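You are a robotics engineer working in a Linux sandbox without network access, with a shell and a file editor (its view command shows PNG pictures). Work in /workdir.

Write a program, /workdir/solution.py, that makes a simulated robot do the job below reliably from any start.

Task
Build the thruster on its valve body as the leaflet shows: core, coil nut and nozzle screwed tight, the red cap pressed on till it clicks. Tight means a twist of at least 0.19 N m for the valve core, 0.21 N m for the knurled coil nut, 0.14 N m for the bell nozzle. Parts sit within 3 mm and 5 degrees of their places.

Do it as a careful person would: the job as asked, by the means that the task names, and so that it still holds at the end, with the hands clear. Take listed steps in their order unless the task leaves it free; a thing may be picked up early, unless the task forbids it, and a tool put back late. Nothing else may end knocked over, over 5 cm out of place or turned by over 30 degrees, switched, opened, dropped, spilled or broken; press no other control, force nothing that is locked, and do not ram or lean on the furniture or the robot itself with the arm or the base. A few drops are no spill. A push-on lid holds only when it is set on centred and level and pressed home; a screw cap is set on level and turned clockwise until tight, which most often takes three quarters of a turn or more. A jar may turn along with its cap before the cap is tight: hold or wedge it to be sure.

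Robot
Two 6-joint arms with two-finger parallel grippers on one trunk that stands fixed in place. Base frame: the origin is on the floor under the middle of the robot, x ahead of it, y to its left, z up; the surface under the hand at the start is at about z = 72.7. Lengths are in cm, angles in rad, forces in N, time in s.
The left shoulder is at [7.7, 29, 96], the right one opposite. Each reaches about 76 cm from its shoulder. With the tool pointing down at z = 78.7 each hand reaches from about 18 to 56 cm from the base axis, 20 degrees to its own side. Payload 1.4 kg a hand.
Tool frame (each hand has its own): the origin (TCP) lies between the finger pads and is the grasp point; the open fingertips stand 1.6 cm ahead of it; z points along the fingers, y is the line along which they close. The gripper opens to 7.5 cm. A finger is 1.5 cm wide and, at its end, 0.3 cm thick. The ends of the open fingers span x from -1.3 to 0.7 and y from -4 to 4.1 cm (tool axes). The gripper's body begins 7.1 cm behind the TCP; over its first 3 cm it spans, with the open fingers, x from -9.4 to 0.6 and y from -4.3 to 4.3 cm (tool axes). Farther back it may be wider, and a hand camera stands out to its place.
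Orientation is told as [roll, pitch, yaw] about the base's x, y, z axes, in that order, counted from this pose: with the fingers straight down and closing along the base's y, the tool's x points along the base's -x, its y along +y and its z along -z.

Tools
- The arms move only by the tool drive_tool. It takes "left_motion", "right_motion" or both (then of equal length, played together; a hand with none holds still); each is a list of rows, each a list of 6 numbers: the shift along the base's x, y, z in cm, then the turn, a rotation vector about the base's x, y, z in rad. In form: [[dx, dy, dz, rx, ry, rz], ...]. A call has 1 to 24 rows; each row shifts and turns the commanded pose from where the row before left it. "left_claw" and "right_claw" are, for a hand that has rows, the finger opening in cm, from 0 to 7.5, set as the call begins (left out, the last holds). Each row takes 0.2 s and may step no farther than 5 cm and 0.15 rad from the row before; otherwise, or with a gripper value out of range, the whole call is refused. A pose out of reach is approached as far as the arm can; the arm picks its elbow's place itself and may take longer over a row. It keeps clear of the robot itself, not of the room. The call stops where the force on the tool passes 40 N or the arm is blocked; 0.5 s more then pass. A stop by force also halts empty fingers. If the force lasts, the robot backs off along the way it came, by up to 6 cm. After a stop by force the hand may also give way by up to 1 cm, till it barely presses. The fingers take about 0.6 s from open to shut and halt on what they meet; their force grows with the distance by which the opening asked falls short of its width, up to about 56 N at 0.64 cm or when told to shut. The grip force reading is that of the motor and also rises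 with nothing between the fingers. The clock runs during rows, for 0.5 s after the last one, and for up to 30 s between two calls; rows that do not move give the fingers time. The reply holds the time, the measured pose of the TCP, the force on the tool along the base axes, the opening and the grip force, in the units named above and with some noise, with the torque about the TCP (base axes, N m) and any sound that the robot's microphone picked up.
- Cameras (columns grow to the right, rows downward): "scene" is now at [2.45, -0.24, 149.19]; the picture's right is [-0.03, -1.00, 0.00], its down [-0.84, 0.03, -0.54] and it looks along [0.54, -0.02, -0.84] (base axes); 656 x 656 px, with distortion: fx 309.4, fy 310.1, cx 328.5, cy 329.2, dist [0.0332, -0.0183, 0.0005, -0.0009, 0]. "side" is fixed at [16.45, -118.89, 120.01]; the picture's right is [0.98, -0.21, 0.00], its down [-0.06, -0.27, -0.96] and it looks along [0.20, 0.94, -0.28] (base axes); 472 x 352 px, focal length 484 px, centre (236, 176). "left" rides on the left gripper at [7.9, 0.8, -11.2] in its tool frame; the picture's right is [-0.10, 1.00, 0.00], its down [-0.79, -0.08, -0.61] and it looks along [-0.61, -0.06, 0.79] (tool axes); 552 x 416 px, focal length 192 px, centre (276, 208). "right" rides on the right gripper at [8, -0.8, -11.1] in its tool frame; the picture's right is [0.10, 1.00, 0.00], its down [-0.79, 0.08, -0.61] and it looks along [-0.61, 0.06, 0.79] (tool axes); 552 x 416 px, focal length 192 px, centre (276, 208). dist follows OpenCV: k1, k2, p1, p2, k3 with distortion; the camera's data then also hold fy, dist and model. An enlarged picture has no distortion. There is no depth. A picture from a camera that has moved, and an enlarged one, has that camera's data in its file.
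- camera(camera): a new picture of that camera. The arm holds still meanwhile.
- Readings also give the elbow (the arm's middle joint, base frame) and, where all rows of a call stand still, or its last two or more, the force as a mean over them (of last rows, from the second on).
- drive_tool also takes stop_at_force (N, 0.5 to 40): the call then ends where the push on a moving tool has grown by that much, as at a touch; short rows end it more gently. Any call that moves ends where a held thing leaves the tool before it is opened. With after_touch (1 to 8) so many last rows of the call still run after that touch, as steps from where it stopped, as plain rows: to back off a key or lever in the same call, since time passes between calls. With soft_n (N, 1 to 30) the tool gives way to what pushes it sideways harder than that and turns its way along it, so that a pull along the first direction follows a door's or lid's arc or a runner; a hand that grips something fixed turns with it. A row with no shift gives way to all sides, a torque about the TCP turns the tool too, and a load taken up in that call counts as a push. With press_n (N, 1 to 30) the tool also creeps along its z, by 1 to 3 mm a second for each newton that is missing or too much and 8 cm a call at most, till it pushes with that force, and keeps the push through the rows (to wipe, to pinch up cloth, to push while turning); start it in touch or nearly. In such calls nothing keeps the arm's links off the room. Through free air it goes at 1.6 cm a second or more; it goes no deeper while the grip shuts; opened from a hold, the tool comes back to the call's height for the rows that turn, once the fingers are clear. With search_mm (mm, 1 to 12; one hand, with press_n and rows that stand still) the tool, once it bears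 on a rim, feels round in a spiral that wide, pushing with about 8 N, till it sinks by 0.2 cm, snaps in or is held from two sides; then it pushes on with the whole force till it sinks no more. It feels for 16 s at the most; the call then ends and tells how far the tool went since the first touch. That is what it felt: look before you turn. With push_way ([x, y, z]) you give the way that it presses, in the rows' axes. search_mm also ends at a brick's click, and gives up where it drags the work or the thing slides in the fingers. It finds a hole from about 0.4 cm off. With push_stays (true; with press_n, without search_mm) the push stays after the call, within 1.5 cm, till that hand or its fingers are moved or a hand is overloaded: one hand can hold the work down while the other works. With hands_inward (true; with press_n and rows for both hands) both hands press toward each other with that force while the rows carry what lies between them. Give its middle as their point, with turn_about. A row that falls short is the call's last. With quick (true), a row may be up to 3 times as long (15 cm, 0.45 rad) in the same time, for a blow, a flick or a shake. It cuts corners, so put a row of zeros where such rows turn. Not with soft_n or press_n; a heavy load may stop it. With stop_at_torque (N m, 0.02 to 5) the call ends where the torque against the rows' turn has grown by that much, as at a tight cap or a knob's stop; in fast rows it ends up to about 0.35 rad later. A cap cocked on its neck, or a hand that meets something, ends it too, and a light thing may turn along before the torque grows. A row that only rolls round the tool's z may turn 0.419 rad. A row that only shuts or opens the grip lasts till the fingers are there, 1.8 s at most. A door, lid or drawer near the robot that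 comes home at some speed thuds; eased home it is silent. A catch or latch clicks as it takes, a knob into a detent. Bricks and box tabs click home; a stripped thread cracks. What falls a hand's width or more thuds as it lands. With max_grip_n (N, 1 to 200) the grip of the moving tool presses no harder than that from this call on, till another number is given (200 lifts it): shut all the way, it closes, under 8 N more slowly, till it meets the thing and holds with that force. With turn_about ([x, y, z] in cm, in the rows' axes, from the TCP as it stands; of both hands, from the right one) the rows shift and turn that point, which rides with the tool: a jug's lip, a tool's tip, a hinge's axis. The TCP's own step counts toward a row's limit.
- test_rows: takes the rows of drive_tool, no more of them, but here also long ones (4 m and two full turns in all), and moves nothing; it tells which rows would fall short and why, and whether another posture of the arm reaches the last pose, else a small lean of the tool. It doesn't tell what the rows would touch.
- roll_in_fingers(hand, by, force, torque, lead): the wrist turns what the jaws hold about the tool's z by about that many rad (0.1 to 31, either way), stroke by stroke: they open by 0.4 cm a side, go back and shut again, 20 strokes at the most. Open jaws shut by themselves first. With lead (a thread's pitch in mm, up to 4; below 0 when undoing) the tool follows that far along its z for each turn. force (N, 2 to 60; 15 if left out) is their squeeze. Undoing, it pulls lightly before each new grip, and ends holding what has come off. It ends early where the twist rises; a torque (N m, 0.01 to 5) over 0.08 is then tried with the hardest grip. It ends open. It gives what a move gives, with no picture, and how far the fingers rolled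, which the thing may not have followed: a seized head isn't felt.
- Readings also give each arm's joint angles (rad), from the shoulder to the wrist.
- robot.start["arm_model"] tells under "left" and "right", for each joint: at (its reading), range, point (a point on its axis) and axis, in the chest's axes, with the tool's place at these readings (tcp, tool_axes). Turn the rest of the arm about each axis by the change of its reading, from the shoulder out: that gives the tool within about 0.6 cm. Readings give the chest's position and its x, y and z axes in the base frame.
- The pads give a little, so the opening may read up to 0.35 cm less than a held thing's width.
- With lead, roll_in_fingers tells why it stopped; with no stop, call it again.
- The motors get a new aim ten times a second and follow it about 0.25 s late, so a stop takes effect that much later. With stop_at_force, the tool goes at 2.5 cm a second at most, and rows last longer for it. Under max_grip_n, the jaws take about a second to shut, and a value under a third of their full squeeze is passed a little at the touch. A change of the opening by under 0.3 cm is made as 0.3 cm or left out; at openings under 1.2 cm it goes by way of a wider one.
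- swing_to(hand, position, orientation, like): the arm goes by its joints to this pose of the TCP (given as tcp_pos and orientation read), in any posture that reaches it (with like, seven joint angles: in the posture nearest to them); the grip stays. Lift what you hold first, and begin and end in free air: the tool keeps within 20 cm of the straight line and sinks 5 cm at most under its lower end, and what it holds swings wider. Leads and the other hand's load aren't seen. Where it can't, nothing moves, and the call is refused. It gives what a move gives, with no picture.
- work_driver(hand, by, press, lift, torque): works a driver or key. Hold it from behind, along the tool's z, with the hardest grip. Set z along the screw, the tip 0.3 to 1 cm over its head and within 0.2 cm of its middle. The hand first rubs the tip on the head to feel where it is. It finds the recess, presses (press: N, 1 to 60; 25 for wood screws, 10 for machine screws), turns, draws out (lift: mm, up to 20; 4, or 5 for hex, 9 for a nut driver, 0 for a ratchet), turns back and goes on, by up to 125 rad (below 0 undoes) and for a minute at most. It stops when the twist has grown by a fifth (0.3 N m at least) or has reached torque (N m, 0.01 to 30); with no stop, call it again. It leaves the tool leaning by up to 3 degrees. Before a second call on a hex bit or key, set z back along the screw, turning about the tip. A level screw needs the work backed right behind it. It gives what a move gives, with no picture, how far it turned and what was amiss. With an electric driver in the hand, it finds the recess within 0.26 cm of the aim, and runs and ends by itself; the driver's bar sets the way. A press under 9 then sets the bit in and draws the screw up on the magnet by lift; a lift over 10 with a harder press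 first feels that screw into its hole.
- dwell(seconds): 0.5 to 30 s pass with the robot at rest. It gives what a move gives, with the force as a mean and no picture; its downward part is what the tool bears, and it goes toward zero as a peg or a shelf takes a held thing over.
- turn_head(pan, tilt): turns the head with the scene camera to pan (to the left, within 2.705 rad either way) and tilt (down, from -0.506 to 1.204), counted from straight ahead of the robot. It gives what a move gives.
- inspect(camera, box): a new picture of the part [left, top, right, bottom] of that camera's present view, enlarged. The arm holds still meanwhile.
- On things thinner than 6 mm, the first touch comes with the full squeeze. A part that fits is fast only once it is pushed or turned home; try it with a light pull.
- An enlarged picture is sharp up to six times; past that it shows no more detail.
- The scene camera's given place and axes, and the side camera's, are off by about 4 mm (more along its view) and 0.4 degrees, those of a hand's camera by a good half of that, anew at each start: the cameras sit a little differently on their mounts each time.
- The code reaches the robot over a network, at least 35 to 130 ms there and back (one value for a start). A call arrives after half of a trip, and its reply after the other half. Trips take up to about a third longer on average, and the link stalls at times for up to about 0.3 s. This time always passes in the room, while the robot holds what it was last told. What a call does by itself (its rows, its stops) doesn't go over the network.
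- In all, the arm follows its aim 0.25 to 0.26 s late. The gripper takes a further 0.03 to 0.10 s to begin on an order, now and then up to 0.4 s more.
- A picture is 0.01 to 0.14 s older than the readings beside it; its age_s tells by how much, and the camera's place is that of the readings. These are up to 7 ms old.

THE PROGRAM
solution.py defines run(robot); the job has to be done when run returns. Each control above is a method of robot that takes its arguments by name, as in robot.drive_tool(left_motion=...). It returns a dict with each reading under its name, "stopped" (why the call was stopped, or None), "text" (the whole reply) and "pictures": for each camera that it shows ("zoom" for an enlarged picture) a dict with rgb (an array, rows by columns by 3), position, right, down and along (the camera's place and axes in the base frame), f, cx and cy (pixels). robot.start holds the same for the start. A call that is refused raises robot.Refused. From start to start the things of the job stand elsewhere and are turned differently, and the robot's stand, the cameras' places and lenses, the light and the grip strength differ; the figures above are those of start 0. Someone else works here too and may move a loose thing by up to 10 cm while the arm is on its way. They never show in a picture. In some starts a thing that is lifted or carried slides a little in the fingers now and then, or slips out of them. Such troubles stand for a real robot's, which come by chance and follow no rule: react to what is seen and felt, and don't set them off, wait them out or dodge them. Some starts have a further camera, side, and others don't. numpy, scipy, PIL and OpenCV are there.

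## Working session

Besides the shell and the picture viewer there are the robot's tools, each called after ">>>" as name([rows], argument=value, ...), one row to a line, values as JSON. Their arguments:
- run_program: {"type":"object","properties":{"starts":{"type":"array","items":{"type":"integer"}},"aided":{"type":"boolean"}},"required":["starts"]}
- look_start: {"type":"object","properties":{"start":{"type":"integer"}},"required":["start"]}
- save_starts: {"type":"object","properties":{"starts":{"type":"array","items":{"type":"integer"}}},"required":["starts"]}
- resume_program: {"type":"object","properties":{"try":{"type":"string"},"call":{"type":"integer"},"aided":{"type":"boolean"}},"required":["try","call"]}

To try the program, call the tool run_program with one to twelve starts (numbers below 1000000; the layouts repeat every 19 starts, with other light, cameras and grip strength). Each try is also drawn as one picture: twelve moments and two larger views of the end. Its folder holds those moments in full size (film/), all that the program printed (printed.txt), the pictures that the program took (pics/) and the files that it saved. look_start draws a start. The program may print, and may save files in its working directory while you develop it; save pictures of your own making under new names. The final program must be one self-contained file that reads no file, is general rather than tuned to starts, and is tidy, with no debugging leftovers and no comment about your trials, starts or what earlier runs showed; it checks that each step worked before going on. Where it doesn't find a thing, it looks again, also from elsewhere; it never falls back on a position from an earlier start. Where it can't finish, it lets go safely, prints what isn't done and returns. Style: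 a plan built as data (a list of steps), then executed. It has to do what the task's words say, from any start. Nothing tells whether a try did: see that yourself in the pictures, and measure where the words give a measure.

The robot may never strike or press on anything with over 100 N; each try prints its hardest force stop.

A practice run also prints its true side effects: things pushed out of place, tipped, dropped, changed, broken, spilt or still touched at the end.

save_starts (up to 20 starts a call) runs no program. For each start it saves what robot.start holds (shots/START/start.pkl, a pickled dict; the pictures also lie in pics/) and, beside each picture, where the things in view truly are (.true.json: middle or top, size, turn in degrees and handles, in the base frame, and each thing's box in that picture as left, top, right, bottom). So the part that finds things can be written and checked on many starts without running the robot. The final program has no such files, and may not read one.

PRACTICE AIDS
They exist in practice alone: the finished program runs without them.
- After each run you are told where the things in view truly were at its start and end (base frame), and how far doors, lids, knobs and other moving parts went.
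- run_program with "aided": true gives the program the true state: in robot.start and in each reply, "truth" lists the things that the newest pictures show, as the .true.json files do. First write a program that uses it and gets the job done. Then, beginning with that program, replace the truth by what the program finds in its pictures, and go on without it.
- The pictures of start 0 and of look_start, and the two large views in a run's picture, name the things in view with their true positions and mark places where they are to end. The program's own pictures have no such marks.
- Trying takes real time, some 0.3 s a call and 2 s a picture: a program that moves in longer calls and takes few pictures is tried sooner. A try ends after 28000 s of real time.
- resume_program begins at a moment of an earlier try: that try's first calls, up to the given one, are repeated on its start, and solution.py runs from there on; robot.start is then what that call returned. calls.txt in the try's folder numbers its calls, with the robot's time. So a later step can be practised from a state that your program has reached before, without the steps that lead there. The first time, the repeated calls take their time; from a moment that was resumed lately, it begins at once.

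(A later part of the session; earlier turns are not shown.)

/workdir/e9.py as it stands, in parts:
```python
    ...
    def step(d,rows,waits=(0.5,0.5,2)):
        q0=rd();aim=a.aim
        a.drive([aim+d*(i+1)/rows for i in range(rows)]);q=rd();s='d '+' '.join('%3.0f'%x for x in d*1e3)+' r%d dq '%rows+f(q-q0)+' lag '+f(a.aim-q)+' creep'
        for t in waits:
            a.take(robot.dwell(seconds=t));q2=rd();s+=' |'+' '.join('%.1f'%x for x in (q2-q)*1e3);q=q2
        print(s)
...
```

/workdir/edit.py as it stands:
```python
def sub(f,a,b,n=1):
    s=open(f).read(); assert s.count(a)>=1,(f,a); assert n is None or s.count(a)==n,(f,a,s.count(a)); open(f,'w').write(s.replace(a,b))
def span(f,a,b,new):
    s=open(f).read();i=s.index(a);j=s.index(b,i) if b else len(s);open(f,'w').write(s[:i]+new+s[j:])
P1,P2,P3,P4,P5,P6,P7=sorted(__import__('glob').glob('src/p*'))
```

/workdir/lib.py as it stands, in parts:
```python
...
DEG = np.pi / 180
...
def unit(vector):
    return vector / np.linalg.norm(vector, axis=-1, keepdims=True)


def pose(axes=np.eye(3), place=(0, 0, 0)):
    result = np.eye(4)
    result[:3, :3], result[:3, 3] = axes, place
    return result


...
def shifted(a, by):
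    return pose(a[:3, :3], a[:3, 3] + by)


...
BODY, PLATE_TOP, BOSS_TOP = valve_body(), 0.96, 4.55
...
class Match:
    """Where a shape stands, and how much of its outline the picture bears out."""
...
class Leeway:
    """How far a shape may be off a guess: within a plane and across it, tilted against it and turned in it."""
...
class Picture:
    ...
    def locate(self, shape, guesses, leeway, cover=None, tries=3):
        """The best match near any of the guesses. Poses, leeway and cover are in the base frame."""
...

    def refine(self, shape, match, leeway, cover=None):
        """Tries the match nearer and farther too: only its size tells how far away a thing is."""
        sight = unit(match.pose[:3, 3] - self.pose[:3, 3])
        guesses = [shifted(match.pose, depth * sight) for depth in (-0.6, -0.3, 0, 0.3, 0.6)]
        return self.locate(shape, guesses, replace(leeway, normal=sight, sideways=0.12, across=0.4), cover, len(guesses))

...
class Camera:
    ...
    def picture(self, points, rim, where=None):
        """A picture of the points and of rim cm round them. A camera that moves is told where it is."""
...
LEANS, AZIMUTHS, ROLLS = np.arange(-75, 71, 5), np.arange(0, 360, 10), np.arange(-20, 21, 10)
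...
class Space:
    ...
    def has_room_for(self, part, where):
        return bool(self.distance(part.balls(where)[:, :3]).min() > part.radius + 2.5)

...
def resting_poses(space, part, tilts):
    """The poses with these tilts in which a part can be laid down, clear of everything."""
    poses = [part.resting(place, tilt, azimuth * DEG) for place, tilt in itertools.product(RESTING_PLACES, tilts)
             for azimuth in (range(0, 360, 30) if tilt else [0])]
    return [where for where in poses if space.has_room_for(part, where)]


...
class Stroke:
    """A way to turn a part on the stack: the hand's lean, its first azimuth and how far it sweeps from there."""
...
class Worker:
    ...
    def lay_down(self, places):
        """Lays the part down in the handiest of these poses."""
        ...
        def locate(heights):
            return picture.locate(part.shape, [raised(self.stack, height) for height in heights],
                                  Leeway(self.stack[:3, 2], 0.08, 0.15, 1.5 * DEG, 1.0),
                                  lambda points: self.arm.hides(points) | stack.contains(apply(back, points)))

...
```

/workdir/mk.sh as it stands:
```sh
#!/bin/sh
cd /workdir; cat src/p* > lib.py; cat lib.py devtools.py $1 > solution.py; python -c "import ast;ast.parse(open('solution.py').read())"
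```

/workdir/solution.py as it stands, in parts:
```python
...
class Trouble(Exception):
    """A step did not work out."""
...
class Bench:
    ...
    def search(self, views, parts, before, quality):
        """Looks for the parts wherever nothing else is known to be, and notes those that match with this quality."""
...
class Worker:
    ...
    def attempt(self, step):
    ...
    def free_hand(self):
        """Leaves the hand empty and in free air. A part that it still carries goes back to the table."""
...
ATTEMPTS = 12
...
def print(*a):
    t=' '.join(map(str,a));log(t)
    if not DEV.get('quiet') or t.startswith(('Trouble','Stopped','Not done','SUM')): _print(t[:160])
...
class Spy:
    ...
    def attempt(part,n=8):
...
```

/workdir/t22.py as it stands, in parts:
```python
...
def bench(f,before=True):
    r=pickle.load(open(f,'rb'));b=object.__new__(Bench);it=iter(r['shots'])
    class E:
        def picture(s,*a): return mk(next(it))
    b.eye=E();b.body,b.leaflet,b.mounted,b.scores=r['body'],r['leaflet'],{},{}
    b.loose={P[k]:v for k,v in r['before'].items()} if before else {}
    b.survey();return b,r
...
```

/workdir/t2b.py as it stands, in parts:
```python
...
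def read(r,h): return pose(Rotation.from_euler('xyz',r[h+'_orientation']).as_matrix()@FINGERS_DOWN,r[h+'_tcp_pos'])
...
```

```bash
cd /workdir; sed -n 1,330p src/p6_work.py
```

```text
# ------------------------------------------------------------------ the work

BODY_BEARINGS = ((0.0, 0.15), (-0.6, 0.55), (0.6, 0.6), (0.0, 0.8), (-0.3, 0.4), (0.3, 0.4), (0.0, 0.5))
SEARCH_BEARINGS = ((0.0, 0.2), (0.0, 0.4), (0.0, 0.0), (0.0, 0.6))
SEARCH_SPOTS = ((32, 12), (55, 12), (54, 39), (32, 39))
FREE_SPEED, CARRYING_SPEED = 4.2, 3.2
NO_PUSH = np.zeros(6)
AIMS_OFF = (0.0, 0.0, 0.25, -0.25)
WRIGGLES = (0.2, 0.35, 0.5)
PRESSES = (6, 9, 12, 14, 16, 18, 20, 22, 24)
RUN_UP, SHORT_TURN = 3 * DEG, 21 * DEG
ARM_DRAG = 0.14
UPTURNED_HANDICAP = 0.13
PROPS = [0 * X] + [rot(azimuth * DEG * Z) @ X * tip * DEG for tip in (15, 30) for azimuth in range(0, 360, 36)]


def pushing_down(force):
    return np.r_[-force * Z, 0, 0, 0]


def clockwise(start, tool):
    """How far the tool has turned clockwise from a start pose."""
    return (heading(start[:3, 1]) - heading(tool[:3, 1]) + 1) % (2 * np.pi) - 1


@dataclass
class Stroke:
    """A way to turn a part on the stack: the hand's lean, its first azimuth and how far it sweeps from there."""
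    cost: float
    arm: Arm
    lean: float
    first: float
    sweep: float

    @property
    def midway(self):
        return attitude(self.first - self.sweep / 2, self.lean)


class Worker:
    """Moves the parts with the two arms, one at a time.

    held is the part's pose in the tool's frame while it is carried, and source the pose that it was taken from.
    unproved is where it is believed to lie as long as no hand has found it there.
    stack is the valve body's pose as the working hand last saw it, and height is where the part is on it.
    """

    def __init__(self, robot):
        self.bench = Bench(robot)
        self.arms = [Arm(robot, side) for side in ("left", "right")]
        self.part = self.held = self.source = self.unproved = self.stack = self.height = None

    # -------------------------------------------------------------- getting about

    def travel(self, target):
        """Takes the hand to a pose, round whatever is in the way, and more gently if it carries a part."""
        arm, speed = self.arm, FREE_SPEED
        balls = hand_balls(max(arm.gap, arm.claw))
        if self.held is not None:
            balls, speed = np.vstack([balls, self.part.balls(self.held)]), CARRYING_SPEED
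        for _ in range(3):
            arm.follow(arm.paced(Space(self.bench, arm).route(target, balls), speed))
            if arm.stopped:
                raise Trouble("the arm was stopped on its way: " + str(arm.stopped))
            if stride(arm.tool, target)[0] < 1.0:
                return
            note('off after travel', twist(arm.tool, target))

    @staticmethod
    def parking(arm):
        return pose(attitude(0.9 * arm.sign, 0.2), (22, 50 * arm.sign, 100))

    def park(self):
        if np.linalg.norm(self.arm.tool[:3, 3] - self.parking(self.arm)[:3, 3]) > 4:
            self.travel(self.parking(self.arm))

    def get_ready(self):
        """Clears the head's view, finds everything on the bench and lets each hand get its bearings."""
        for arm in self.arms:
            arm.follow(arm.paced(np.linspace(arm.joints, arm.joints_for(self.parking(arm)), 20), FREE_SPEED))
            arm.see_fingers()
        self.bench.find_fixtures()
        self.bench.survey()
        for self.arm in self.arms:
            self.calibrate()
            self.park()
        self.arms = [arm for arm in self.arms if len(arm.sightings) > 1]
        if not self.arms:
            raise Trouble("the hands' cameras do not make out the valve body")

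    def views(self, spot, bearings, distances, sight):
        """Yields, for each bearing (azimuth, lean), a pose from which the camera sees a spot along a line of sight."""
        arm = self.arm
        sights = arm.lens[:3, 3] + np.outer(distances, unit(np.array(sight)))
        for aside, lean in bearings:
            axes = attitude(heading(spot - arm.base) + aside * arm.sign, lean)
            views = np.array([pose(axes, np.maximum(spot - axes @ to_spot, (-99, -99, TABLE + self.bench.top + 5)))
                              for to_spot in sights])
            costs = Space(self.bench, arm).cost(views, OPEN, (0,)) + 0.3 * np.arange(len(views))
            if np.isfinite(costs.min()):
                yield views[costs.argmin()]

    def calibrate(self):
        """Looks at the valve body from several sides to learn where the hand truly is."""
        arm, bench = self.arm, self.bench
        middle = apply(bench.body, 2 * Z)
        for view in self.views(middle, BODY_BEARINGS, range(21, 37, 3), arm.lens[:3, 2] + (0.12, 0, 0.1)):
            if len(arm.sightings) == 4:
                return
            self.travel(view)
            arm.see_fingers()
            guesses = [turned(bench.body, arm.camera[:3, :3] @ np.array(turn) * 4 * DEG, middle)
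                       for turn in itertools.product((-1, 0, 1), (-1, 0, 1), (-2, -1, 0, 1, 2))]
            picture = arm.look(middle, 8.5 if arm.sightings else 11)
            leeway = Leeway(arm.camera[:3, 2], 3.5, 1.5, 4 * DEG, 4 * DEG)
            match = picture.locate(BODY, guesses, leeway, arm.hides, tries=6)
            match = max((picture.refine(BODY, Match(where, 0.0), leeway, arm.hides) for where in (match.pose, bench.body)),
                        key=lambda m: m.quality)
            note('calib', arm.side, match.quality, twist(bench.body, match.pose) / (1, 1, 1, DEG, DEG, DEG), show=(picture, bench.stack, match.pose))
            if match.quality > 0.5:
                arm.learn(bench.body, inverse(arm.camera) @ match.pose)

    # -------------------------------------------------------------- fetching

    def find(self):
        """Looks for the part with the head, and with the hands if the head does not see it or has misled them."""
        bench, part = self.bench, self.part
        self.park()
        bench.survey()
        note('survey', [bench.scores[p].quality for p in PARTS if p not in bench.mounted])
        if part in bench.loose and self.unproved is not None and stride(bench.loose[part], self.unproved)[0] < 1.5:
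            del bench.loose[part]
        self.unproved = None
        for arm in self.arms:
            if part not in bench.loose:
                self.arm = arm
                self.search_by_hand()
        if part not in bench.loose:
            self.height = part.perch
            raise Trouble("the %s is not to be seen on the table" % part.name)

    def search_by_hand(self):
        """Looks the arm's side of the table over from above."""
        arm, bench = self.arm, self.bench
        arm.claw = OPEN
        for x, y in SEARCH_SPOTS:
            spot = np.array([x, y * arm.sign, TABLE])
            area = corners(spot - 14, spot + 14)
            view = next(self.views(spot, SEARCH_BEARINGS, range(36, 49, 4), (-0.18, 0, 1)), None)
            if view is not None and self.part not in bench.loose:
                self.travel(view)
                mat = MatView(arm.look(area, 0), area)
                mat.keep_within(corners(spot - 18, spot + 18))
                mat.rule_out(apply(arm.tool, hand_balls(OPEN + 1)[:-len(HAND_BALLS), :3] + 0.7 * X))
                bench.search([mat], [self.part], {}, 0.47)
        self.park()

    def fetch(self, part):
        """Ends with the part in a hand that can mount it."""
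        for _ in range(5):
            self.part = part
            self.find()
            self.unproved = self.bench.loose[part]
            grasp = choose_grasp(self.bench, self.arms, part)
            if np.isinf(grasp.cost):
                self.shove()
                raise Trouble("neither hand could get at the " + part.name)
            note('grasp', grasp.part.name, grasp.arm.side, grasp.cost, 'via' if grasp.lay is not None else '', abs(grasp.axes[2, 1]) > 0.1)
            self.part, self.arm = grasp.part, grasp.arm
            self.pick_up(grasp.axes)
            if grasp.lay is None:
                return
            self.lay_down([grasp.lay])
        raise Trouble("there is no good hold on the " + part.name)

    def shove(self):
        """Pushes the part away from whatever keeps the fingers from it, if there is a way to."""
        ways = [(*way, arm) for arm in self.arms for way in shoves(self.bench, arm, self.part) if np.isfinite(way[0])]
        if ways:
            _, start, shift, self.arm = min(ways, key=lambda way: way[0])
            note('shove', self.arm.side, _, shift, start[:3, 2], self.part.middle(self.bench.loose[self.part]))
            self.arm.claw = 0.0
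            self.travel(shifted(start, HOVER * Z))
            self.come_down(start)
            self.arm.go_straight(shifted(start, shift), 1.0, push=NO_PUSH)
            note('shoved', twist(shifted(start, shift), self.arm.tool)[:3], self.arm.reply[self.arm.side + '_ft_force'])

    def see_loose(self, picture, where, propped):
        """Finds the part near a pose: lying as it would on the bare table, or propped up on something."""
        part, middle = self.part, self.part.middle(where)
        if propped:
            guesses = [shifted(turned(where, tip, middle), 0.7 * Z) for tip in PROPS]
            leeway, tries = Leeway(Z, 1.8, 0.5, 5 * DEG, 8 * DEG), 6
        else:
            guesses = [turned(where, turn * DEG * Z, middle) for turn in (range(-10, 11, 5) if lies(where) else [0])]
            leeway, tries = Leeway(Z, 1.8, 0.3, 1.5 * DEG, 5 * DEG), 3
        match = picture.locate(part.shape, guesses, leeway, self.arm.hides, tries)
        return picture.refine(part.shape, match, Leeway(Z, 0, 0, 1 * DEG, 1 * DEG), self.arm.hides)

    def pick_up(self, axes):
        """Looks at the part from close above, and takes it if it lies about as it was surveyed."""
        arm, part = self.arm, self.part
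        surveyed = self.bench.loose[part]
        ways = surveyed, part.flipped(surveyed)
        arm.claw = part.opening
        self.travel(shifted(part.hand(surveyed, axes), HOVER * Z))
        picture = arm.look(apply(surveyed, part.shape.hull()), 2.5)
        match, flipped = (self.see_loose(picture, where, False) for where in ways)
        if max(match.quality, flipped.quality) < 0.5:
            propped = [self.see_loose(picture, where, True) for where in ways]
            if max(way.quality for way in propped) > 0.54:
                match, flipped = propped
        note('hover', match.quality, match.pose[:3, 3] - surveyed[:3, 3], flipped.quality, show=(picture, part.shape, match.pose))
        if 180 in part.rests and flipped.quality > max(match.quality - UPTURNED_HANDICAP * surveyed[2, 2], 0.45):
            self.bench.loose[part], self.unproved = ways[1], None
            raise Trouble("the %s lies the other way round" % part.name)
        if match.quality < 0.38:
            raise Trouble("the %s is no longer where it was" % part.name)
        if lies(surveyed):
            axes = rot((heading(match.pose[:3, 2]) - heading(surveyed[:3, 2])) * Z) @ axes
        self.source = self.bench.loose.pop(part)
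        self.take(match.pose, axes, 3.5)
        self.unproved = None

    def come_down(self, target):
        """Brings the open fingers down on either side of the part."""
        arm = self.arm
        above, near = (shifted(target, height * Z) for height in (arm.tool[2, 3] - target[2, 3] - 1.0, 1.0))
        arm.follow(arm.paced(np.vstack([arm.line(arm.tool, above), arm.line(above, near)]), 1.5))
        arm.go_straight(target, 1.0)
        note('down', twist(target, arm.tool)[:3], mute=True)
        if arm.tool[2, 3] > target[2, 3] + 0.8:
            raise Trouble("the fingers do not get round the " + self.part.name)
        arm.settle(target, GRASP_POINT, (0.1, 0.1, 0.1), 3)
        note('at part', twist(arm.tool, target)[:3], mute=True)

    def take(self, where, axes, lift):
        """Comes down on the part, grips it, which centres and squares it between the fingers, and lifts it."""
        arm, part = self.arm, self.part
        self.come_down(part.hand(where, axes))
        arm.grip(0.0, part.squeeze)
        held = inverse(arm.tool) @ where
        axis, spot = held[:3, 2], part.held_spot(held)
        self.held = shifted(turned(held, turn_onto(axis, axis * (1, 0, 1)), spot), -spot[1] * Y)
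        self.check_gap()
        arm.load = part.weight
        arm.go_straight(shifted(arm.tool, lift * Z))
        self.check_hold()

    def check_gap(self):
        if self.arm.gap < self.part.width - 0.7:
            self.held, self.arm.load = None, 0.0
            raise Trouble("the %s is not in the hand" % self.part.name)

    def check_hold(self):
        """Measures how the part sits in the fingers: as before, unless the picture clearly shows that it slid."""
        arm, part = self.arm, self.part
        self.check_gap()
        where, across = arm.tool @ self.held, arm.tool[:3, 1]
        picture = arm.look(apply(where, part.shape.hull()), 0.9)
        same = picture.locate(part.shape, [where], Leeway(across, 0.08, 0.1, 1.0 * DEG, 0.7 * DEG), arm.hides)
        tipped = [turned(where, turn * DEG * across, part.held_spot(where)) for turn in range(-24, 25, 4)]
        slid = picture.locate(part.shape, tipped, Leeway(across, 1.0, 0.1, 1.0 * DEG, 4 * DEG), arm.hides)
        match = slid if slid.quality > same.quality + 0.05 else same
        match = picture.refine(part.shape, match, Leeway(Z, 0, 0, 0.7 * DEG, 0.7 * DEG), arm.hides)
        note('hold', arm.gap, [same.quality, slid.quality, match.quality], part.held_spot(inverse(arm.tool) @ match.pose), np.linalg.norm(turn_onto(self.held[:3, 2], (inverse(arm.tool) @ match.pose)[:3, 2])) / DEG, show=(picture, part.shape, match.pose))
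        if match.quality < 0.3:
            raise Trouble("the %s sits badly in the hand" % part.name)
        self.held = inverse(arm.tool) @ match.pose

    def tool_for(self, where, azimuth):
        """The tool's pose that puts the held part at a pose, turned about its own axis by an azimuth."""
        return where @ pose(rot((azimuth + np.pi / 2 - heading(self.held[1])) * Z)) @ inverse(self.held)

    def lay_down(self, places):
        """Lays the part down in the handiest of these poses."""
        arm, part = self.arm, self.part
        ways = [(where, self.tool_for(where, azimuth * DEG)) for where in places
                for azimuth in (np.r_[ROLLS, ROLLS + 180] if lies(where) else AZIMUTHS)]
        poses, here = np.array([tool for _, tool in ways]), arm.tool
        costs = Space(self.bench, arm).least_bad(poses, part.opening)
        where, target = ways[np.argmin(costs + [stride(here, there) @ (0.05, 0.1) for there in poses])]
        note('lay', costs.min(), part.middle(where), tilt_of(where) / DEG)
        self.travel(shifted(target, 3.5 * Z))
        arm.go_straight(shifted(target, Z), 1.5)
        arm.go_straight(shifted(target, -0.6 * Z), 0.6, push=NO_PUSH)
        note('laid', twist(target, arm.tool) / (1, 1, 1, DEG, DEG, DEG), arm.reply[arm.side + '_ft_force'], mute=True)
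        self.let_go(HOVER)
        self.bench.loose[part] = where

    def let_go(self, lift):
        arm = self.arm
        if arm.gap > 0.8:
            arm.grip(self.part.opening)
        self.held, arm.load = None, 0.0
        arm.go_straight(shifted(arm.tool, lift * Z))

    # -------------------------------------------------------------- setting a part on the stack

    def workable(self, poses, lifts=(0,)):
        return Space(self.bench, self.arm).cost(np.array(poses), self.part.opening, lifts, at_stack=True)

    def see_stack(self, where):
        """Finds the stack in a new picture, in which the part is at about this pose and hides some of it."""
        arm, bench, back = self.arm, self.bench, inverse(where)
        top = bench.top if self.held is not None else max(bench.top, self.part.seat + self.part.height)
        picture = arm.look(apply(self.stack, [2.5 * Z, (top - 2) * Z]), 4.5)
        sight = unit(apply(self.stack, bench.top / 2 * Z) - arm.camera[:3, 3])
        match = picture.locate(bench.stack, [self.stack], Leeway(sight, 0.7, 0.25, 0.4 * DEG, 0.4 * DEG),
                               lambda points: arm.hides(points) | self.part.shape.contains(apply(back, points)))
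        note('stack', match.quality, twist(self.stack, match.pose) / (1, 1, 1, DEG, DEG, DEG), show=(picture, bench.stack, match.pose), mute=self.held is None)
        if match.quality > 0.4:
            self.stack = match.pose
        return picture

    def see_mounted(self):
        """Finds the part on the stack, clear of the fingers, and tells whether it is there.
        It is taken to be about where it was, unless the picture clearly shows it elsewhere."""
        part, bench = self.part, self.bench
        picture, stack = self.see_stack(raised(self.stack, self.height)), bench.stack
        back = inverse(self.stack)

        def locate(heights):
            return picture.locate(part.shape, [raised(self.stack, height) for height in heights],
                                  Leeway(self.stack[:3, 2], 0.08, 0.15, 1.5 * DEG, 1.0),
                                  lambda points: self.arm.hides(points) | stack.contains(apply(back, points)))
```

```bash
cd /workdir; sed -n 331,620p src/p6_work.py
```

```text
        near = locate(np.unique(np.maximum(min(self.height, part.perch) + np.linspace(-0.3, 0.15, 4), part.seat)))
        anywhere = locate(np.arange(part.seat, bench.top + 0.2, 0.2))
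        match = anywhere if anywhere.quality > near.quality + 0.15 else near
        note('mounted', [near.quality, anywhere.quality], (back @ match.pose)[:3, 3] - part.seat * Z, show=(picture, part.shape, match.pose), mute=self.arm.tool[2, 3] < TABLE + part.seat + part.hold + 3)
        if match.quality > 0.4:
            self.height = (back @ match.pose)[2, 3]
        return match.quality > 0.4

    def foot(self):
        """Where the held part's foot is, counted from the valve body."""
        return apply(inverse(self.stack) @ self.arm.tool, self.held[:3, 3])

    def foot_to(self, point):
        """The tool's pose that shifts the held part's foot to a point, counted from the valve body."""
        tool = self.arm.tool_at(self.arm.goal)
        return shifted(tool, apply(self.stack, point) - apply(tool, self.held[:3, 3]))

    def look_down_stack(self):
        self.check_hold()
        self.see_stack(self.arm.tool @ self.held)

    def aim_foot(self, point, azimuth, tries):
        """Takes the held part's foot a short way to a point, counted from the valve body, and sets it upright."""
        target = self.tool_for(self.stack @ pose(place=point), azimuth)
        self.arm.settle(target, self.held[:3, 3], (0.05, 0.05, 0.15), tries)

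    def set_on(self):
        """Brings the held part over the stack and lets it down as far as it goes by itself."""
        arm, part, bench = self.arm, self.part, self.bench
        entry, self.stack = bench.top + 0.4, bench.body
        costs = self.workable([self.tool_for(raised(bench.body, part.perch), azimuth * DEG) for azimuth in AZIMUTHS],
                              (0, entry + 2 - part.perch))
        if part.thread:
            costs = np.mean([np.roll(np.minimum(costs, 40), steps) for steps in range(9)], axis=0) + costs
        if np.isinf(costs.min()):
            raise Trouble("the %s cannot be mounted as it is held" % part.name)
        azimuth = AZIMUTHS[costs.argmin()] * DEG
        note('offer', azimuth / DEG, costs.min())
        self.travel(self.tool_for(shifted(bench.body, (entry + 2) * Z), azimuth))
        self.height = entry
        for off in AIMS_OFF:
            self.look_down_stack()
            aside = off * np.array([np.cos(azimuth), np.sin(azimuth), 0])
            aside = aside + DEV.get('miss', lambda a: 0)(azimuth)  # dev
            for gap in (1.4, 0.9, 0.45):
                self.aim_foot(aside + (entry + gap) * Z, azimuth, 1)
            self.see_stack(arm.tool @ self.held)
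            self.aim_foot(aside + entry * Z, azimuth, 3)
            note('settled', rot(-azimuth * Z) @ self.foot())
            if self.lower(aside):
                note('seated', rot(-azimuth * Z) @ self.foot() - part.perch * Z, truth=(self, part))
                return
            arm.go_straight(shifted(arm.tool, (entry + 2 - self.foot()[2]) * Z))
        raise Trouble("the %s does not go onto its place" % part.name)

    def lower(self, aside):
        """Lets the part down by short steps, wriggling it where it catches. Tells whether it got to the end."""
        arm, end = self.arm, self.part.perch
        level, wriggles = self.foot()[2], iter(WRIGGLES)
        while True:
            level = max(level - 0.6, end - 0.25)
            path = arm.line(arm.tool_at(arm.goal), self.foot_to(aside + level * Z))
            arm.follow(arm.paced(path, 0.5), pushing_down(0.5))
            self.check_gap()
            note('lower', level, self.foot(), arm.reply[arm.side + '_ft_force'], mute=True)
            if level < end and self.foot()[2] < end + 0.3:
                self.look_down_stack()
                if self.foot()[2] < end + 0.3:
                    self.height = end
                    return True
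            if self.foot()[2] > level + 0.3:
                radius, level = next(wriggles, None), self.foot()[2]
                if radius is None:
                    return False
                self.wriggle(aside + (level - 0.3) * Z, radius)
                note('wriggle', radius, level, self.foot(), truth=(self, self.part))
                if self.foot()[2] < level - 0.25:
                    aside, wriggles = self.foot() * (1, 1, 0), iter(WRIGGLES)
                level = min(level, self.foot()[2])

    def wriggle(self, centre, radius):
        """Rubs the part round a point with a light push, so that it finds its way in."""
        angles = np.linspace(0, 4 * np.pi, 21)[1:]
        radii = radius * np.minimum(np.minimum(angles, angles[-1] - angles) / 2, 1)
        poses = [self.foot_to(centre + r * np.array([np.cos(a), np.sin(a), 0])) for r, a in zip(radii, angles)]
        self.arm.follow(self.arm.joints_for(poses), pushing_down(2.0))

    # -------------------------------------------------------------- fastening

    def best_stroke(self, arm):
        """How an arm can best turn the part clockwise."""
        poses = self.part.hand(raised(self.stack, self.part.seat), ATTITUDES)
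        costs = np.minimum(Space(self.bench, arm).cost(poses, self.part.opening, (0,), at_stack=True), 1e3)
        costs += np.where((LEANS >= 35) & (LEANS <= 60), ((LEANS - 40) / 20) ** 2, 1e3)[:, None]
        strokes = []
        for steps in range(4, 15):
            worst = np.max([np.roll(costs, step, 1) for step in range(steps + 1)], axis=0)
            row, column = np.unravel_index(worst.argmin(), worst.shape)
            strokes.append(Stroke(worst.min() + 80 / steps, arm, LEANS[row] * DEG, AZIMUTHS[column] * DEG, 10 * steps * DEG))
        return min(strokes, key=lambda stroke: stroke.cost)

    def change_hands(self):
        """Leaves the part on the stack to the other arm if that one reaches it much better."""
        stroke = min(map(self.best_stroke, self.arms), key=lambda stroke: stroke.cost - 1.0 * (stroke.arm is self.arm))
        note('strokes', stroke.arm.side, stroke.cost, stroke.lean / DEG, stroke.first / DEG, stroke.sweep / DEG)
        if stroke.arm is not self.arm:
            self.leave_stack()
            self.park()
            self.arm, self.stack = stroke.arm, self.bench.body
            if not self.hover_over_stack(stroke.midway):
                raise Trouble("the %s is not seen on the stack" % self.part.name)
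            self.come_down(self.grasp_on_stack(stroke.midway))
        return stroke

    def grasp_on_stack(self, axes):
        return self.part.hand(raised(self.stack, self.height), axes)

    def turn(self, start, angle, force):
        """Turns the hand clockwise about the stack's axis, on to an angle past a start pose."""
        arm = self.arm
        angles = np.linspace(clockwise(start, arm.tool_at(arm.goal)), angle, 30)
        path = arm.joints_for([turned(start, -share * Z, self.stack[:3, 3]) for share in angles])
        arm.follow(arm.paced(path, 4.2), pushing_down(force))
        self.check_gap()
        if arm.stopped:
            raise Trouble("the arm was stopped while turning: " + str(arm.stopped))

    def swing_back(self, start):
        """Swings the open fingers round the part to a start pose. They come in the same way each time,
        so that the joints' friction is the same too."""
        arm, axis = self.arm, self.stack[:3, 3]
        behind = clockwise(start, arm.tool)
        here, far = turned(arm.tool, behind * Z, axis), max(behind, 20 * DEG)
        midway = (far - behind) / (2 * far - behind)
        marks = ((behind, 0.0), (far, midway), (-RUN_UP, 1.0), (0.0, 1.0))
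        legs = [[turned(between(here, start, share), -angle * Z, axis) for angle, share in np.linspace(a, b, 20)]
                for a, b in zip(marks, marks[1:]) if a != b]
        arm.follow(np.vstack([arm.paced(arm.joints_for(leg), 4.2) for leg in legs]))

    def regrip(self, axes, squeeze):
        """Opens the fingers, swings them back round the mounted part and takes hold of it again."""
        arm, part = self.arm, self.part
        arm.grip(part.opening)
        self.held = None
        for allowed in (1.0, 1.2, 1.4, 1.6):
            self.swing_back(self.grasp_on_stack(axes))
            self.see_mounted()
            if self.height > part.perch + 0.35:
                raise Trouble("the %s is not down on its place" % part.name)
            note('back', self.off_part(), mute=True)
            if np.abs(self.off_part() / (0.35, 0.35, part.slack)).max() < allowed:
                arm.grip(0.0, squeeze)
                if abs(arm.gap - part.width + 0.15) > 0.45:
                    break
                return self.grasp_on_stack(axes)
        raise Trouble("the fingers do not close round the " + part.name)

    def off_part(self):
        """How far the fingers' pads are from where they should hold the mounted part."""
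        return apply(self.arm.tool, self.part.pad) - self.part.held_spot(raised(self.stack, self.height))

    def stroke(self, start, sweep, torque):
        """Turns the part on by a sweep, near its seat a short way at a time. Tells whether it bore the torque.
        The stroke is cut short if the fingers begin to roll off the part."""
        near = self.height < self.part.seat + 0.17
        for angle in np.linspace(0, sweep, 2 + near * int(sweep / SHORT_TURN - 0.3))[1:]:
            self.turn(start, angle, 1.0)
            note('stroke', self.height - self.part.seat, self.arm.gap, angle / DEG, self.arm.torque, self.off_part(), truth=(self, self.part), mute=self.arm.torque < 0.2)
            if self.arm.torque > torque + ARM_DRAG:
                return True
            if np.linalg.norm(self.off_part()) > 0.75:
                break
        return False

    def screw(self, torque):
        """Turns the part onto its thread, and on in strokes until it has borne the torque from two grips."""
        arm, part = self.arm, self.part
        if self.held is not None:
            start = arm.tool_at(arm.goal)
            costs = self.workable([turned(start, -angle * DEG * Z, self.stack[:3, 3]) for angle in range(0, 121, 5)])
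            self.turn(start, max(np.argmax(np.r_[costs, np.inf] > 6) - 1, 3) * 5 * DEG, 3.0)
        stroke = self.change_hands()
        sweep, proofs = stroke.sweep - 2 * RUN_UP, 0
        for _ in range(int(8 * np.pi * (part.thread + 0.3) / 0.6 / sweep) + 6):
            start = self.regrip(attitude(stroke.first - RUN_UP, stroke.lean), HARDEST)
            proofs += self.stroke(start, sweep, torque)
            if proofs == 2:
                return
        raise Trouble("the %s does not come tight" % part.name)

    def press(self):
        """Pushes the part down harder and harder until it clicks."""
        if self.held is None:
            self.regrip(self.change_hands().midway, self.part.squeeze)
        arm, part = self.arm, self.part
        self.held, start = None, arm.tool
        for force in PRESSES:
            arm.follow([arm.goal] * 3, pushing_down(force))
            note('press', force, twist(start, arm.tool)[:3], arm.reply[arm.side + '_ft_force'], arm.heard)
            clicked = "snap" in arm.heard or "click" in arm.heard
            if clicked or arm.stopped or arm.tool[2, 3] < start[2, 3] - 1.2:
                break
        arm.follow([arm.joints] * 3, NO_PUSH)
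        if not clicked:
            raise Trouble("the %s has not clicked" % part.name)

    # -------------------------------------------------------------- whole steps

    def leave_stack(self):
        """Opens the fingers and lifts them over the top of the stack."""
        top = max(self.bench.top, self.height + self.part.height)
        self.let_go(max(TABLE + top + 2.5 - apply(self.arm.tool, GRASP_POINT)[2], 0.5))

    def hover_over_stack(self, axes):
        """Brings the open hand over the stack and tells whether the part is on it."""
        self.arm.claw = self.part.opening
        self.travel(self.part.hand(raised(self.stack, self.bench.top + self.part.height - self.part.hold + 3), axes))
        return self.see_mounted()

    def go_on_from_stack(self):
        """After trouble at the stack: finds the part there and takes it again if it is not down on its place."""
        part, axes = self.part, self.best_stroke(self.arm).midway
        if not self.hover_over_stack(axes):
            self.height = None
        elif self.height > part.seat + max(part.thread + 0.3, 0.22):
            self.take(raised(self.stack, self.height), axes, self.bench.top + 2.4 - self.height)
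            self.set_on()
        else:
            self.come_down(self.grasp_on_stack(axes))

    def attempt(self, step):
        if self.height is not None:
            self.go_on_from_stack()
        if self.height is None:
            self.fetch(step.part)
            self.set_on()
        if step.fasten:
            step.fasten(self)
        self.leave_stack()
        if not self.see_mounted() or self.height > self.part.seat + 0.22:
            raise Trouble("the %s is not seen on its place" % self.part.name)

    def free_hand(self):
        """Leaves the hand empty and in free air. A part that it still carries goes back to the table."""
        arm = self.arm
        if self.held is not None and arm.gap > 0.8:
            if self.height is not None:
                arm.go_straight(shifted(arm.tool, max(self.bench.top + 2 - self.foot()[2], 0.5) * Z))
            self.height = None
            space, part = Space(self.bench, arm), self.part
            self.lay_down(resting_poses(space, part, part.lays[:1]) + [self.source] * space.has_room_for(part, self.source))
        elif self.height is not None:
            self.leave_stack()
        else:
            self.let_go(max(TABLE + 7 - arm.tool[2, 3], 0.5))

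    def carry_out(self, step):
        """Tries a step until it is seen to be done."""
        self.part, self.stack, self.height = step.part, self.bench.body, None
        for _ in range(ATTEMPTS):
            try:
                self.attempt(step)
            except Trouble as trouble:
                print("Trouble:", trouble)
                self.free_hand()
            else:
                self.bench.mounted[step.part] = step.part.seat
                return
        raise Trouble("no attempt has worked")

    def withdraw(self):
        """Takes the working hand away, empty."""
        if self.held is not None:
            self.let_go(HOVER)
        if self.bench.left_edge is not None:
            self.park()
```

```bash
cd /workdir; cp -r src src_ctx11
cat > /tmp/ed.py <<'EOF'
from edit import *
sub(P6,'''        for _ in range(ATTEMPTS):
            try:
                self.attempt(step)
            except Trouble as trouble:
                print("Trouble:", trouble)
                self.free_hand()
            else:
                self.bench.mounted[step.part] = step.part.seat
                return
        raise Trouble("no attempt has worked")
''','''        for failures in range(ATTEMPTS):
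            try:
                if failures:
                    self.free_hand()
                self.attempt(step)
            except Trouble as trouble:
                print("Trouble:", trouble)
            else:
                self.bench.mounted[step.part] = step.part.seat
                return
        self.free_hand()
        raise Trouble("no attempt has worked")
''')
EOF
PYTHONPATH=$PYTHONPATH:. python /tmp/ed.py
cat > final.py <<'EOF'
import glob,re,ast
text=''.join(open(f).read().rstrip('\n').lstrip('\n')+'\n\n\n' for f in sorted(glob.glob('/workdir/src/p*')))
lines=[l for l in text.split('\n') if not re.match(r'\s*note\(',l) and '# dev' not in l]
text='\n'.join(lines).rstrip('\n')+'\n'
ast.parse(text)
assert 'DEV' not in text and not re.search(r'\bnote\(',text)
open('/workdir/solution.py','w').write(text)
for i,l in enumerate(text.split('\n'),1):
    if len(l)>120: print(i,len(l),l)
print(len(lines),'lines')
EOF
python final.py; python -m pyflakes solution.py 2>&1 | head; python -m pycodestyle --max-line-length=120 solution.py 2>&1 | head; cat t43.py
```

```text
420 121         return self.locate(shape, guesses, replace(leeway, normal=sight, sideways=0.12, across=0.4), cover, len(guesses))
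1302 123             match = max((picture.refine(BODY, Match(where, 0.0), leeway, arm.hides) for where in (match.pose, bench.body)),
1592 125             strokes.append(Stroke(worst.min() + 80 / steps, arm, LEANS[row] * DEG, AZIMUTHS[column] * DEG, 10 * steps * DEG))
1740 124             self.lay_down(resting_poses(space, part, part.lays[:1]) + [self.source] * space.has_room_for(part, self.source))
1806 lines
python3.13: No module named pyflakes
python3.13: No module named pycodestyle
exec(open('lib.py').read());exec(open('devtools.py').read())
import sys,glob
note=lambda *a,**k:None
class R: pass
ORDER=[FILTER,CORE,COIL,SHIELD,NUT,NOZZLE,CAP]
if __name__=='__main__':
  for run in sorted(glob.glob('runs/041*')+glob.glob('runs/034*')+glob.glob('runs/031*')):
    n=min(int(f.split('state')[1][:-4]) for f in glob.glob(run+'/state*.pkl'))
    try: w,=load(R(),run[5:],n)
    except Exception as e: _print(run,e);continue
    b=w.bench;s=run[5:]
    for p in ORDER:
        keep=b.loose[p];s+=' |%s%.0f'%(p.name[-4:],tilt_of(keep)/DEG)
        try:
            for k in range(4):
                g=choose_grasp(b,w.arms,p)
                T=g.part.hand(b.loose[g.part],g.axes);wr=apply(T,-WRIST_TO_TCP)
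                s+=("" if g.part is p else " ["+g.part.name+str(g.lay[:2,3].round())+"]")+f' {g.arm.side[0]}{g.cost:.1f}/{np.degrees(np.arctan2(-g.axes[2,0],-g.axes[2,2])):.0f}'+(' W%.0f,%.0f'%tuple(wr[:2]) if wr[0]<25.5 and abs(wr[1])<16 else '')
                if g.lay is None:break
                s+=">%.0f"%(tilt_of(g.lay)/DEG);b.loose[g.part]=g.lay
        except Trouble as e: s+=' FAIL'
        b.loose.pop(p,None);b.mounted[p]=p.seat
    _print(s)
```

```bash
cd /workdir; export OMP_NUM_THREADS=1 OPENBLAS_NUM_THREADS=1
cat > /tmp/ed.py <<'EOF'
from edit import *
sub(P2,'''        return self.locate(shape, guesses, replace(leeway, normal=sight, sideways=0.12, across=0.4), cover, len(guesses))
''','''        leeway = replace(leeway, normal=sight, sideways=0.12, across=0.4)
        return self.locate(shape, guesses, leeway, cover, len(guesses))
''')
sub(P6,'''            match = max((picture.refine(BODY, Match(where, 0.0), leeway, arm.hides) for where in (match.pose, bench.body)),
                        key=lambda m: m.quality)
''','''            match = max((picture.refine(BODY, where, leeway, arm.hides) for where in (match.pose, bench.body)),
                        key=lambda m: m.quality)
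''')
sub(P2,'''    def refine(self, shape, match, leeway, cover=None):
        """Tries the match nearer and farther too: only its size tells how far away a thing is."""
        sight = unit(match.pose[:3, 3] - self.pose[:3, 3])
        guesses = [shifted(match.pose, depth * sight) for depth in (-0.6, -0.3, 0, 0.3, 0.6)]
''','''    def refine(self, shape, where, leeway, cover=None):
        """Tries a pose nearer and farther too: only its size tells how far away a thing is."""
        sight = unit(where[:3, 3] - self.pose[:3, 3])
        guesses = [shifted(where, depth * sight) for depth in (-0.6, -0.3, 0, 0.3, 0.6)]
''')
sub(P6,'return picture.refine(part.shape, match, Leeway(Z, 0, 0, 1 * DEG','return picture.refine(part.shape, match.pose, Leeway(Z, 0, 0, 1 * DEG')
sub(P6,'match = picture.refine(part.shape, match, Leeway(Z, 0, 0, 0.7','match = picture.refine(part.shape, match.pose, Leeway(Z, 0, 0, 0.7')
sub(P6,'''            strokes.append(Stroke(worst.min() + 80 / steps, arm, LEANS[row] * DEG, AZIMUTHS[column] * DEG, 10 * steps * DEG))
''','''            strokes.append(Stroke(worst.min() + 80 / steps, arm, LEANS[row] * DEG, AZIMUTHS[column] * DEG,
                                  10 * steps * DEG))
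''')
sub(P6,'''            self.lay_down(resting_poses(space, part, part.lays[:1]) + [self.source] * space.has_room_for(part, self.source))
''','''            put_back = [self.source] if space.has_room_for(part, self.source) else []
            self.lay_down(resting_poses(space, part, part.lays[:1]) + put_back)
''')
EOF
PYTHONPATH=$PYTHONPATH:. python /tmp/ed.py; grep -n "refine(" src/p*; ./mk.sh e14.py; time python t43.py; python final.py
```

```text
src/p2_vision.py:273:    def refine(self, shape, where, leeway, cover=None):
src/p6_work.py:120:            match = max((picture.refine(BODY, where, leeway, arm.hides) for where in (match.pose, bench.body)),
src/p6_work.py:201:        return picture.refine(part.shape, match.pose, Leeway(Z, 0, 0, 1 * DEG, 1 * DEG), self.arm.hides)
src/p6_work.py:268:        match = picture.refine(part.shape, match.pose, Leeway(Z, 0, 0, 0.7 * DEG, 0.7 * DEG), arm.hides)
031_start31 |lter0 l0.4/40 |core91 r10.8/35>106 l3.9/-40 |coil1 l0.5/40 |ield0 l0.9/40 | nut0 r2.4/50 |zzle79 l8.0/-0>80 l0.9/-30 |cap1 l1.1/40
031_start32 |lter0 r0.3/40 |core90 [coil[32. 18.]] l17.8/15>0 r11.9/50>106 l4.3/-40 |coil0 r0.6/40 |ield0 r1.0/40 | nut0 r1.2/40 |zzle80 l7.8/-20 |cap1 l1.1/45
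031_start33 |lter0 r0.3/40 |core90 r5.1/-25 |coil1 l0.5/40 |ield1 r0.9/40 | nut0 r1.3/45 |zzle79 r3.1/-20 |cap0 l0.9/40
031_start34 |lter0 l0.4/40 |core106 l10.6/-0>106 l3.9/-40 |coil1 l0.5/40 |ield0 l1.0/40 | nut0 l1.1/40 |zzle80 r2.2/-20 |cap1 l1.0/40
034_start39 |lter0 r0.4/40 |core90 r1.2/-35 |coil1 l0.7/45 |ield0 r0.9/40 | nut0 r1.1/40 |zzle79 l7.0/-35 |cap1 r0.9/40
034_start40 |lter0 l0.3/40 |core91 r10.5/-10>106 r3.9/-40 |coil1 l0.6/40 |ield0 l0.8/40 | nut0 l1.1/40 |zzle80 l8.0/-15>80 l0.9/-30 |cap0 l0.9/40
034_start43 |lter0 r0.6/40 |core91 r1.2/-35 |coil1 l0.5/40 |ield1 r0.9/40 | nut0 l1.1/40 |zzle80 r8.1/10>80 l0.9/-30 W25,-3 |cap2 l1.0/40
034_start44 |lter0 l0.5/40 |core91 r10.7/-20>106 r4.0/-40 |coil1 r0.5/40 |ield0 l0.9/40 | nut0 r1.0/40 |zzle79 l0.9/-30 |cap1 l1.0/40
034_start45 |lter0 l0.4/40 |core89 l3.3/-25 |coil1 l0.8/40 |ield0 l0.9/40 | nut0 r1.1/40 |zzle81 r8.1/15>80 l0.9/-30 |cap2 l0.9/40
034_start46 |lter0 l0.4/40 |core90 r10.8/25>106 r4.0/-40 |coil0 l0.5/40 |ield0 l1.0/40 | nut0 r1.4/45 |zzle80 l7.9/-0>80 l0.9/-30 |cap1 l0.9/40
034_start47 |lter0 l0.4/40 |core91 r10.7/35>106 l3.9/-40 |coil1 l0.8/40 |ield1 l0.8/40 | nut0 l1.2/45 |zzle80 l7.9/-0>80 l0.9/-30 |cap1 l0.9/40
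034_start57 |lter0 r0.4/40 |core90 r10.6/15>106 r3.9/-40 |coil1 l1.0/45 |ield1 r0.9/40 | nut0 r1.1/40 |zzle80 r7.9/-0>80 r0.9/-30 |cap1 l1.9/50
041_start100 |lter0 r0.4/40 |core90 r1.2/-35 |coil0 l0.5/40 |ield0 r0.9/40 | nut0 l1.1/40 |zzle80 r8.1/10>80 l0.9/-30 W25,-3 |cap0 l0.8/40
041_start101 |lter0 l0.5/40 |core90 r10.7/-20>106 r4.0/-40 |coil0 r0.5/40 |ield0 l0.9/40 | nut0 r1.1/40 |zzle80 l0.9/-30 |cap0 l0.9/40
041_start102 |lter0 l0.4/40 |core90 l3.3/-25 |coil0 l0.7/40 |ield0 l0.8/40 | nut0 r1.2/40 |zzle80 r8.1/15>80 l0.9/-30 W25,-3 |cap0 l0.9/40
041_start103 |lter0 l0.4/40 |core90 r10.7/25>106 r4.0/-40 |coil0 l0.5/40 |ield0 l0.9/40 | nut0 r1.4/45 |zzle80 l7.9/-0>80 l0.8/-30 |cap0 l0.8/40
041_start104 |lter0 l0.4/40 |core90 r10.7/35>106 l3.9/-40 |coil0 l0.7/40 |ield0 l0.9/40 | nut0 l1.2/45 |zzle80 l7.9/-0>80 l0.9/-30 |cap0 l0.9/40
041_start105 |lter0 l0.3/40 |core90 l10.7/30>106 r3.9/-40 |coil0 l0.6/40 |ield0 l0.9/40 W24,4 | nut0 l1.1/40 |zzle80 l8.0/5>80 l0.8/-30 W25,6 |cap0 l0.8/40
041_start106 |lter0 r0.4/40 |core90 r10.6/10>106 r3.8/-40 |coil0 l0.5/40 |ield0 r0.9/40 | nut0 l1.1/40 |zzle80 l2.1/-20 |cap0 l0.8/40
041_start107 |lter0 l0.4/40 |core90 r10.9/35>106 l4.0/-40 |coil0 l0.5/40 |ield0 l0.8/40 | nut0 r2.3/50 |zzle80 l7.9/-0>80 l0.9/-30 |cap0 l1.0/40
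041_start108 |lter0 r0.3/40 |core90 [coil[39. 18.]] l17.6/20>0 r11.4/45>106 l4.5/-40 |coil0 r0.6/40 |ield0 r0.8/40 | nut0 r1.1/40 |zzle80 l7.6/-20 |cap0 l1.0/45
041_start109 |lter0 r0.3/40 |core90 r4.9/-25 |coil0 l0.5/40 |ield0 r0.9/40 | nut0 r2.2/50 |zzle80 r2.8/-20 |cap0 l0.9/40
041_start110 |lter0 l0.4/40 |core106 l10.5/-0>106 l3.9/-40 |coil0 l0.5/40 |ield0 l0.9/40 | nut0 l1.1/40 |zzle80 r2.2/-20 |cap0 l0.9/40
041_start111 |lter0 r0.3/40 |core90 r10.6/-0>106 r3.9/-40 |coil0 r0.5/40 |ield0 r0.8/40 | nut0 r1.1/40 |zzle80 l1.4/-30 |cap0 r0.8/40
1809 lines
real	1m0.942s
user	0m59.730s
sys	0m0.890s
```

```bash
cd /workdir; cp solution.py final_v1.py
```

```text
(no output)
```

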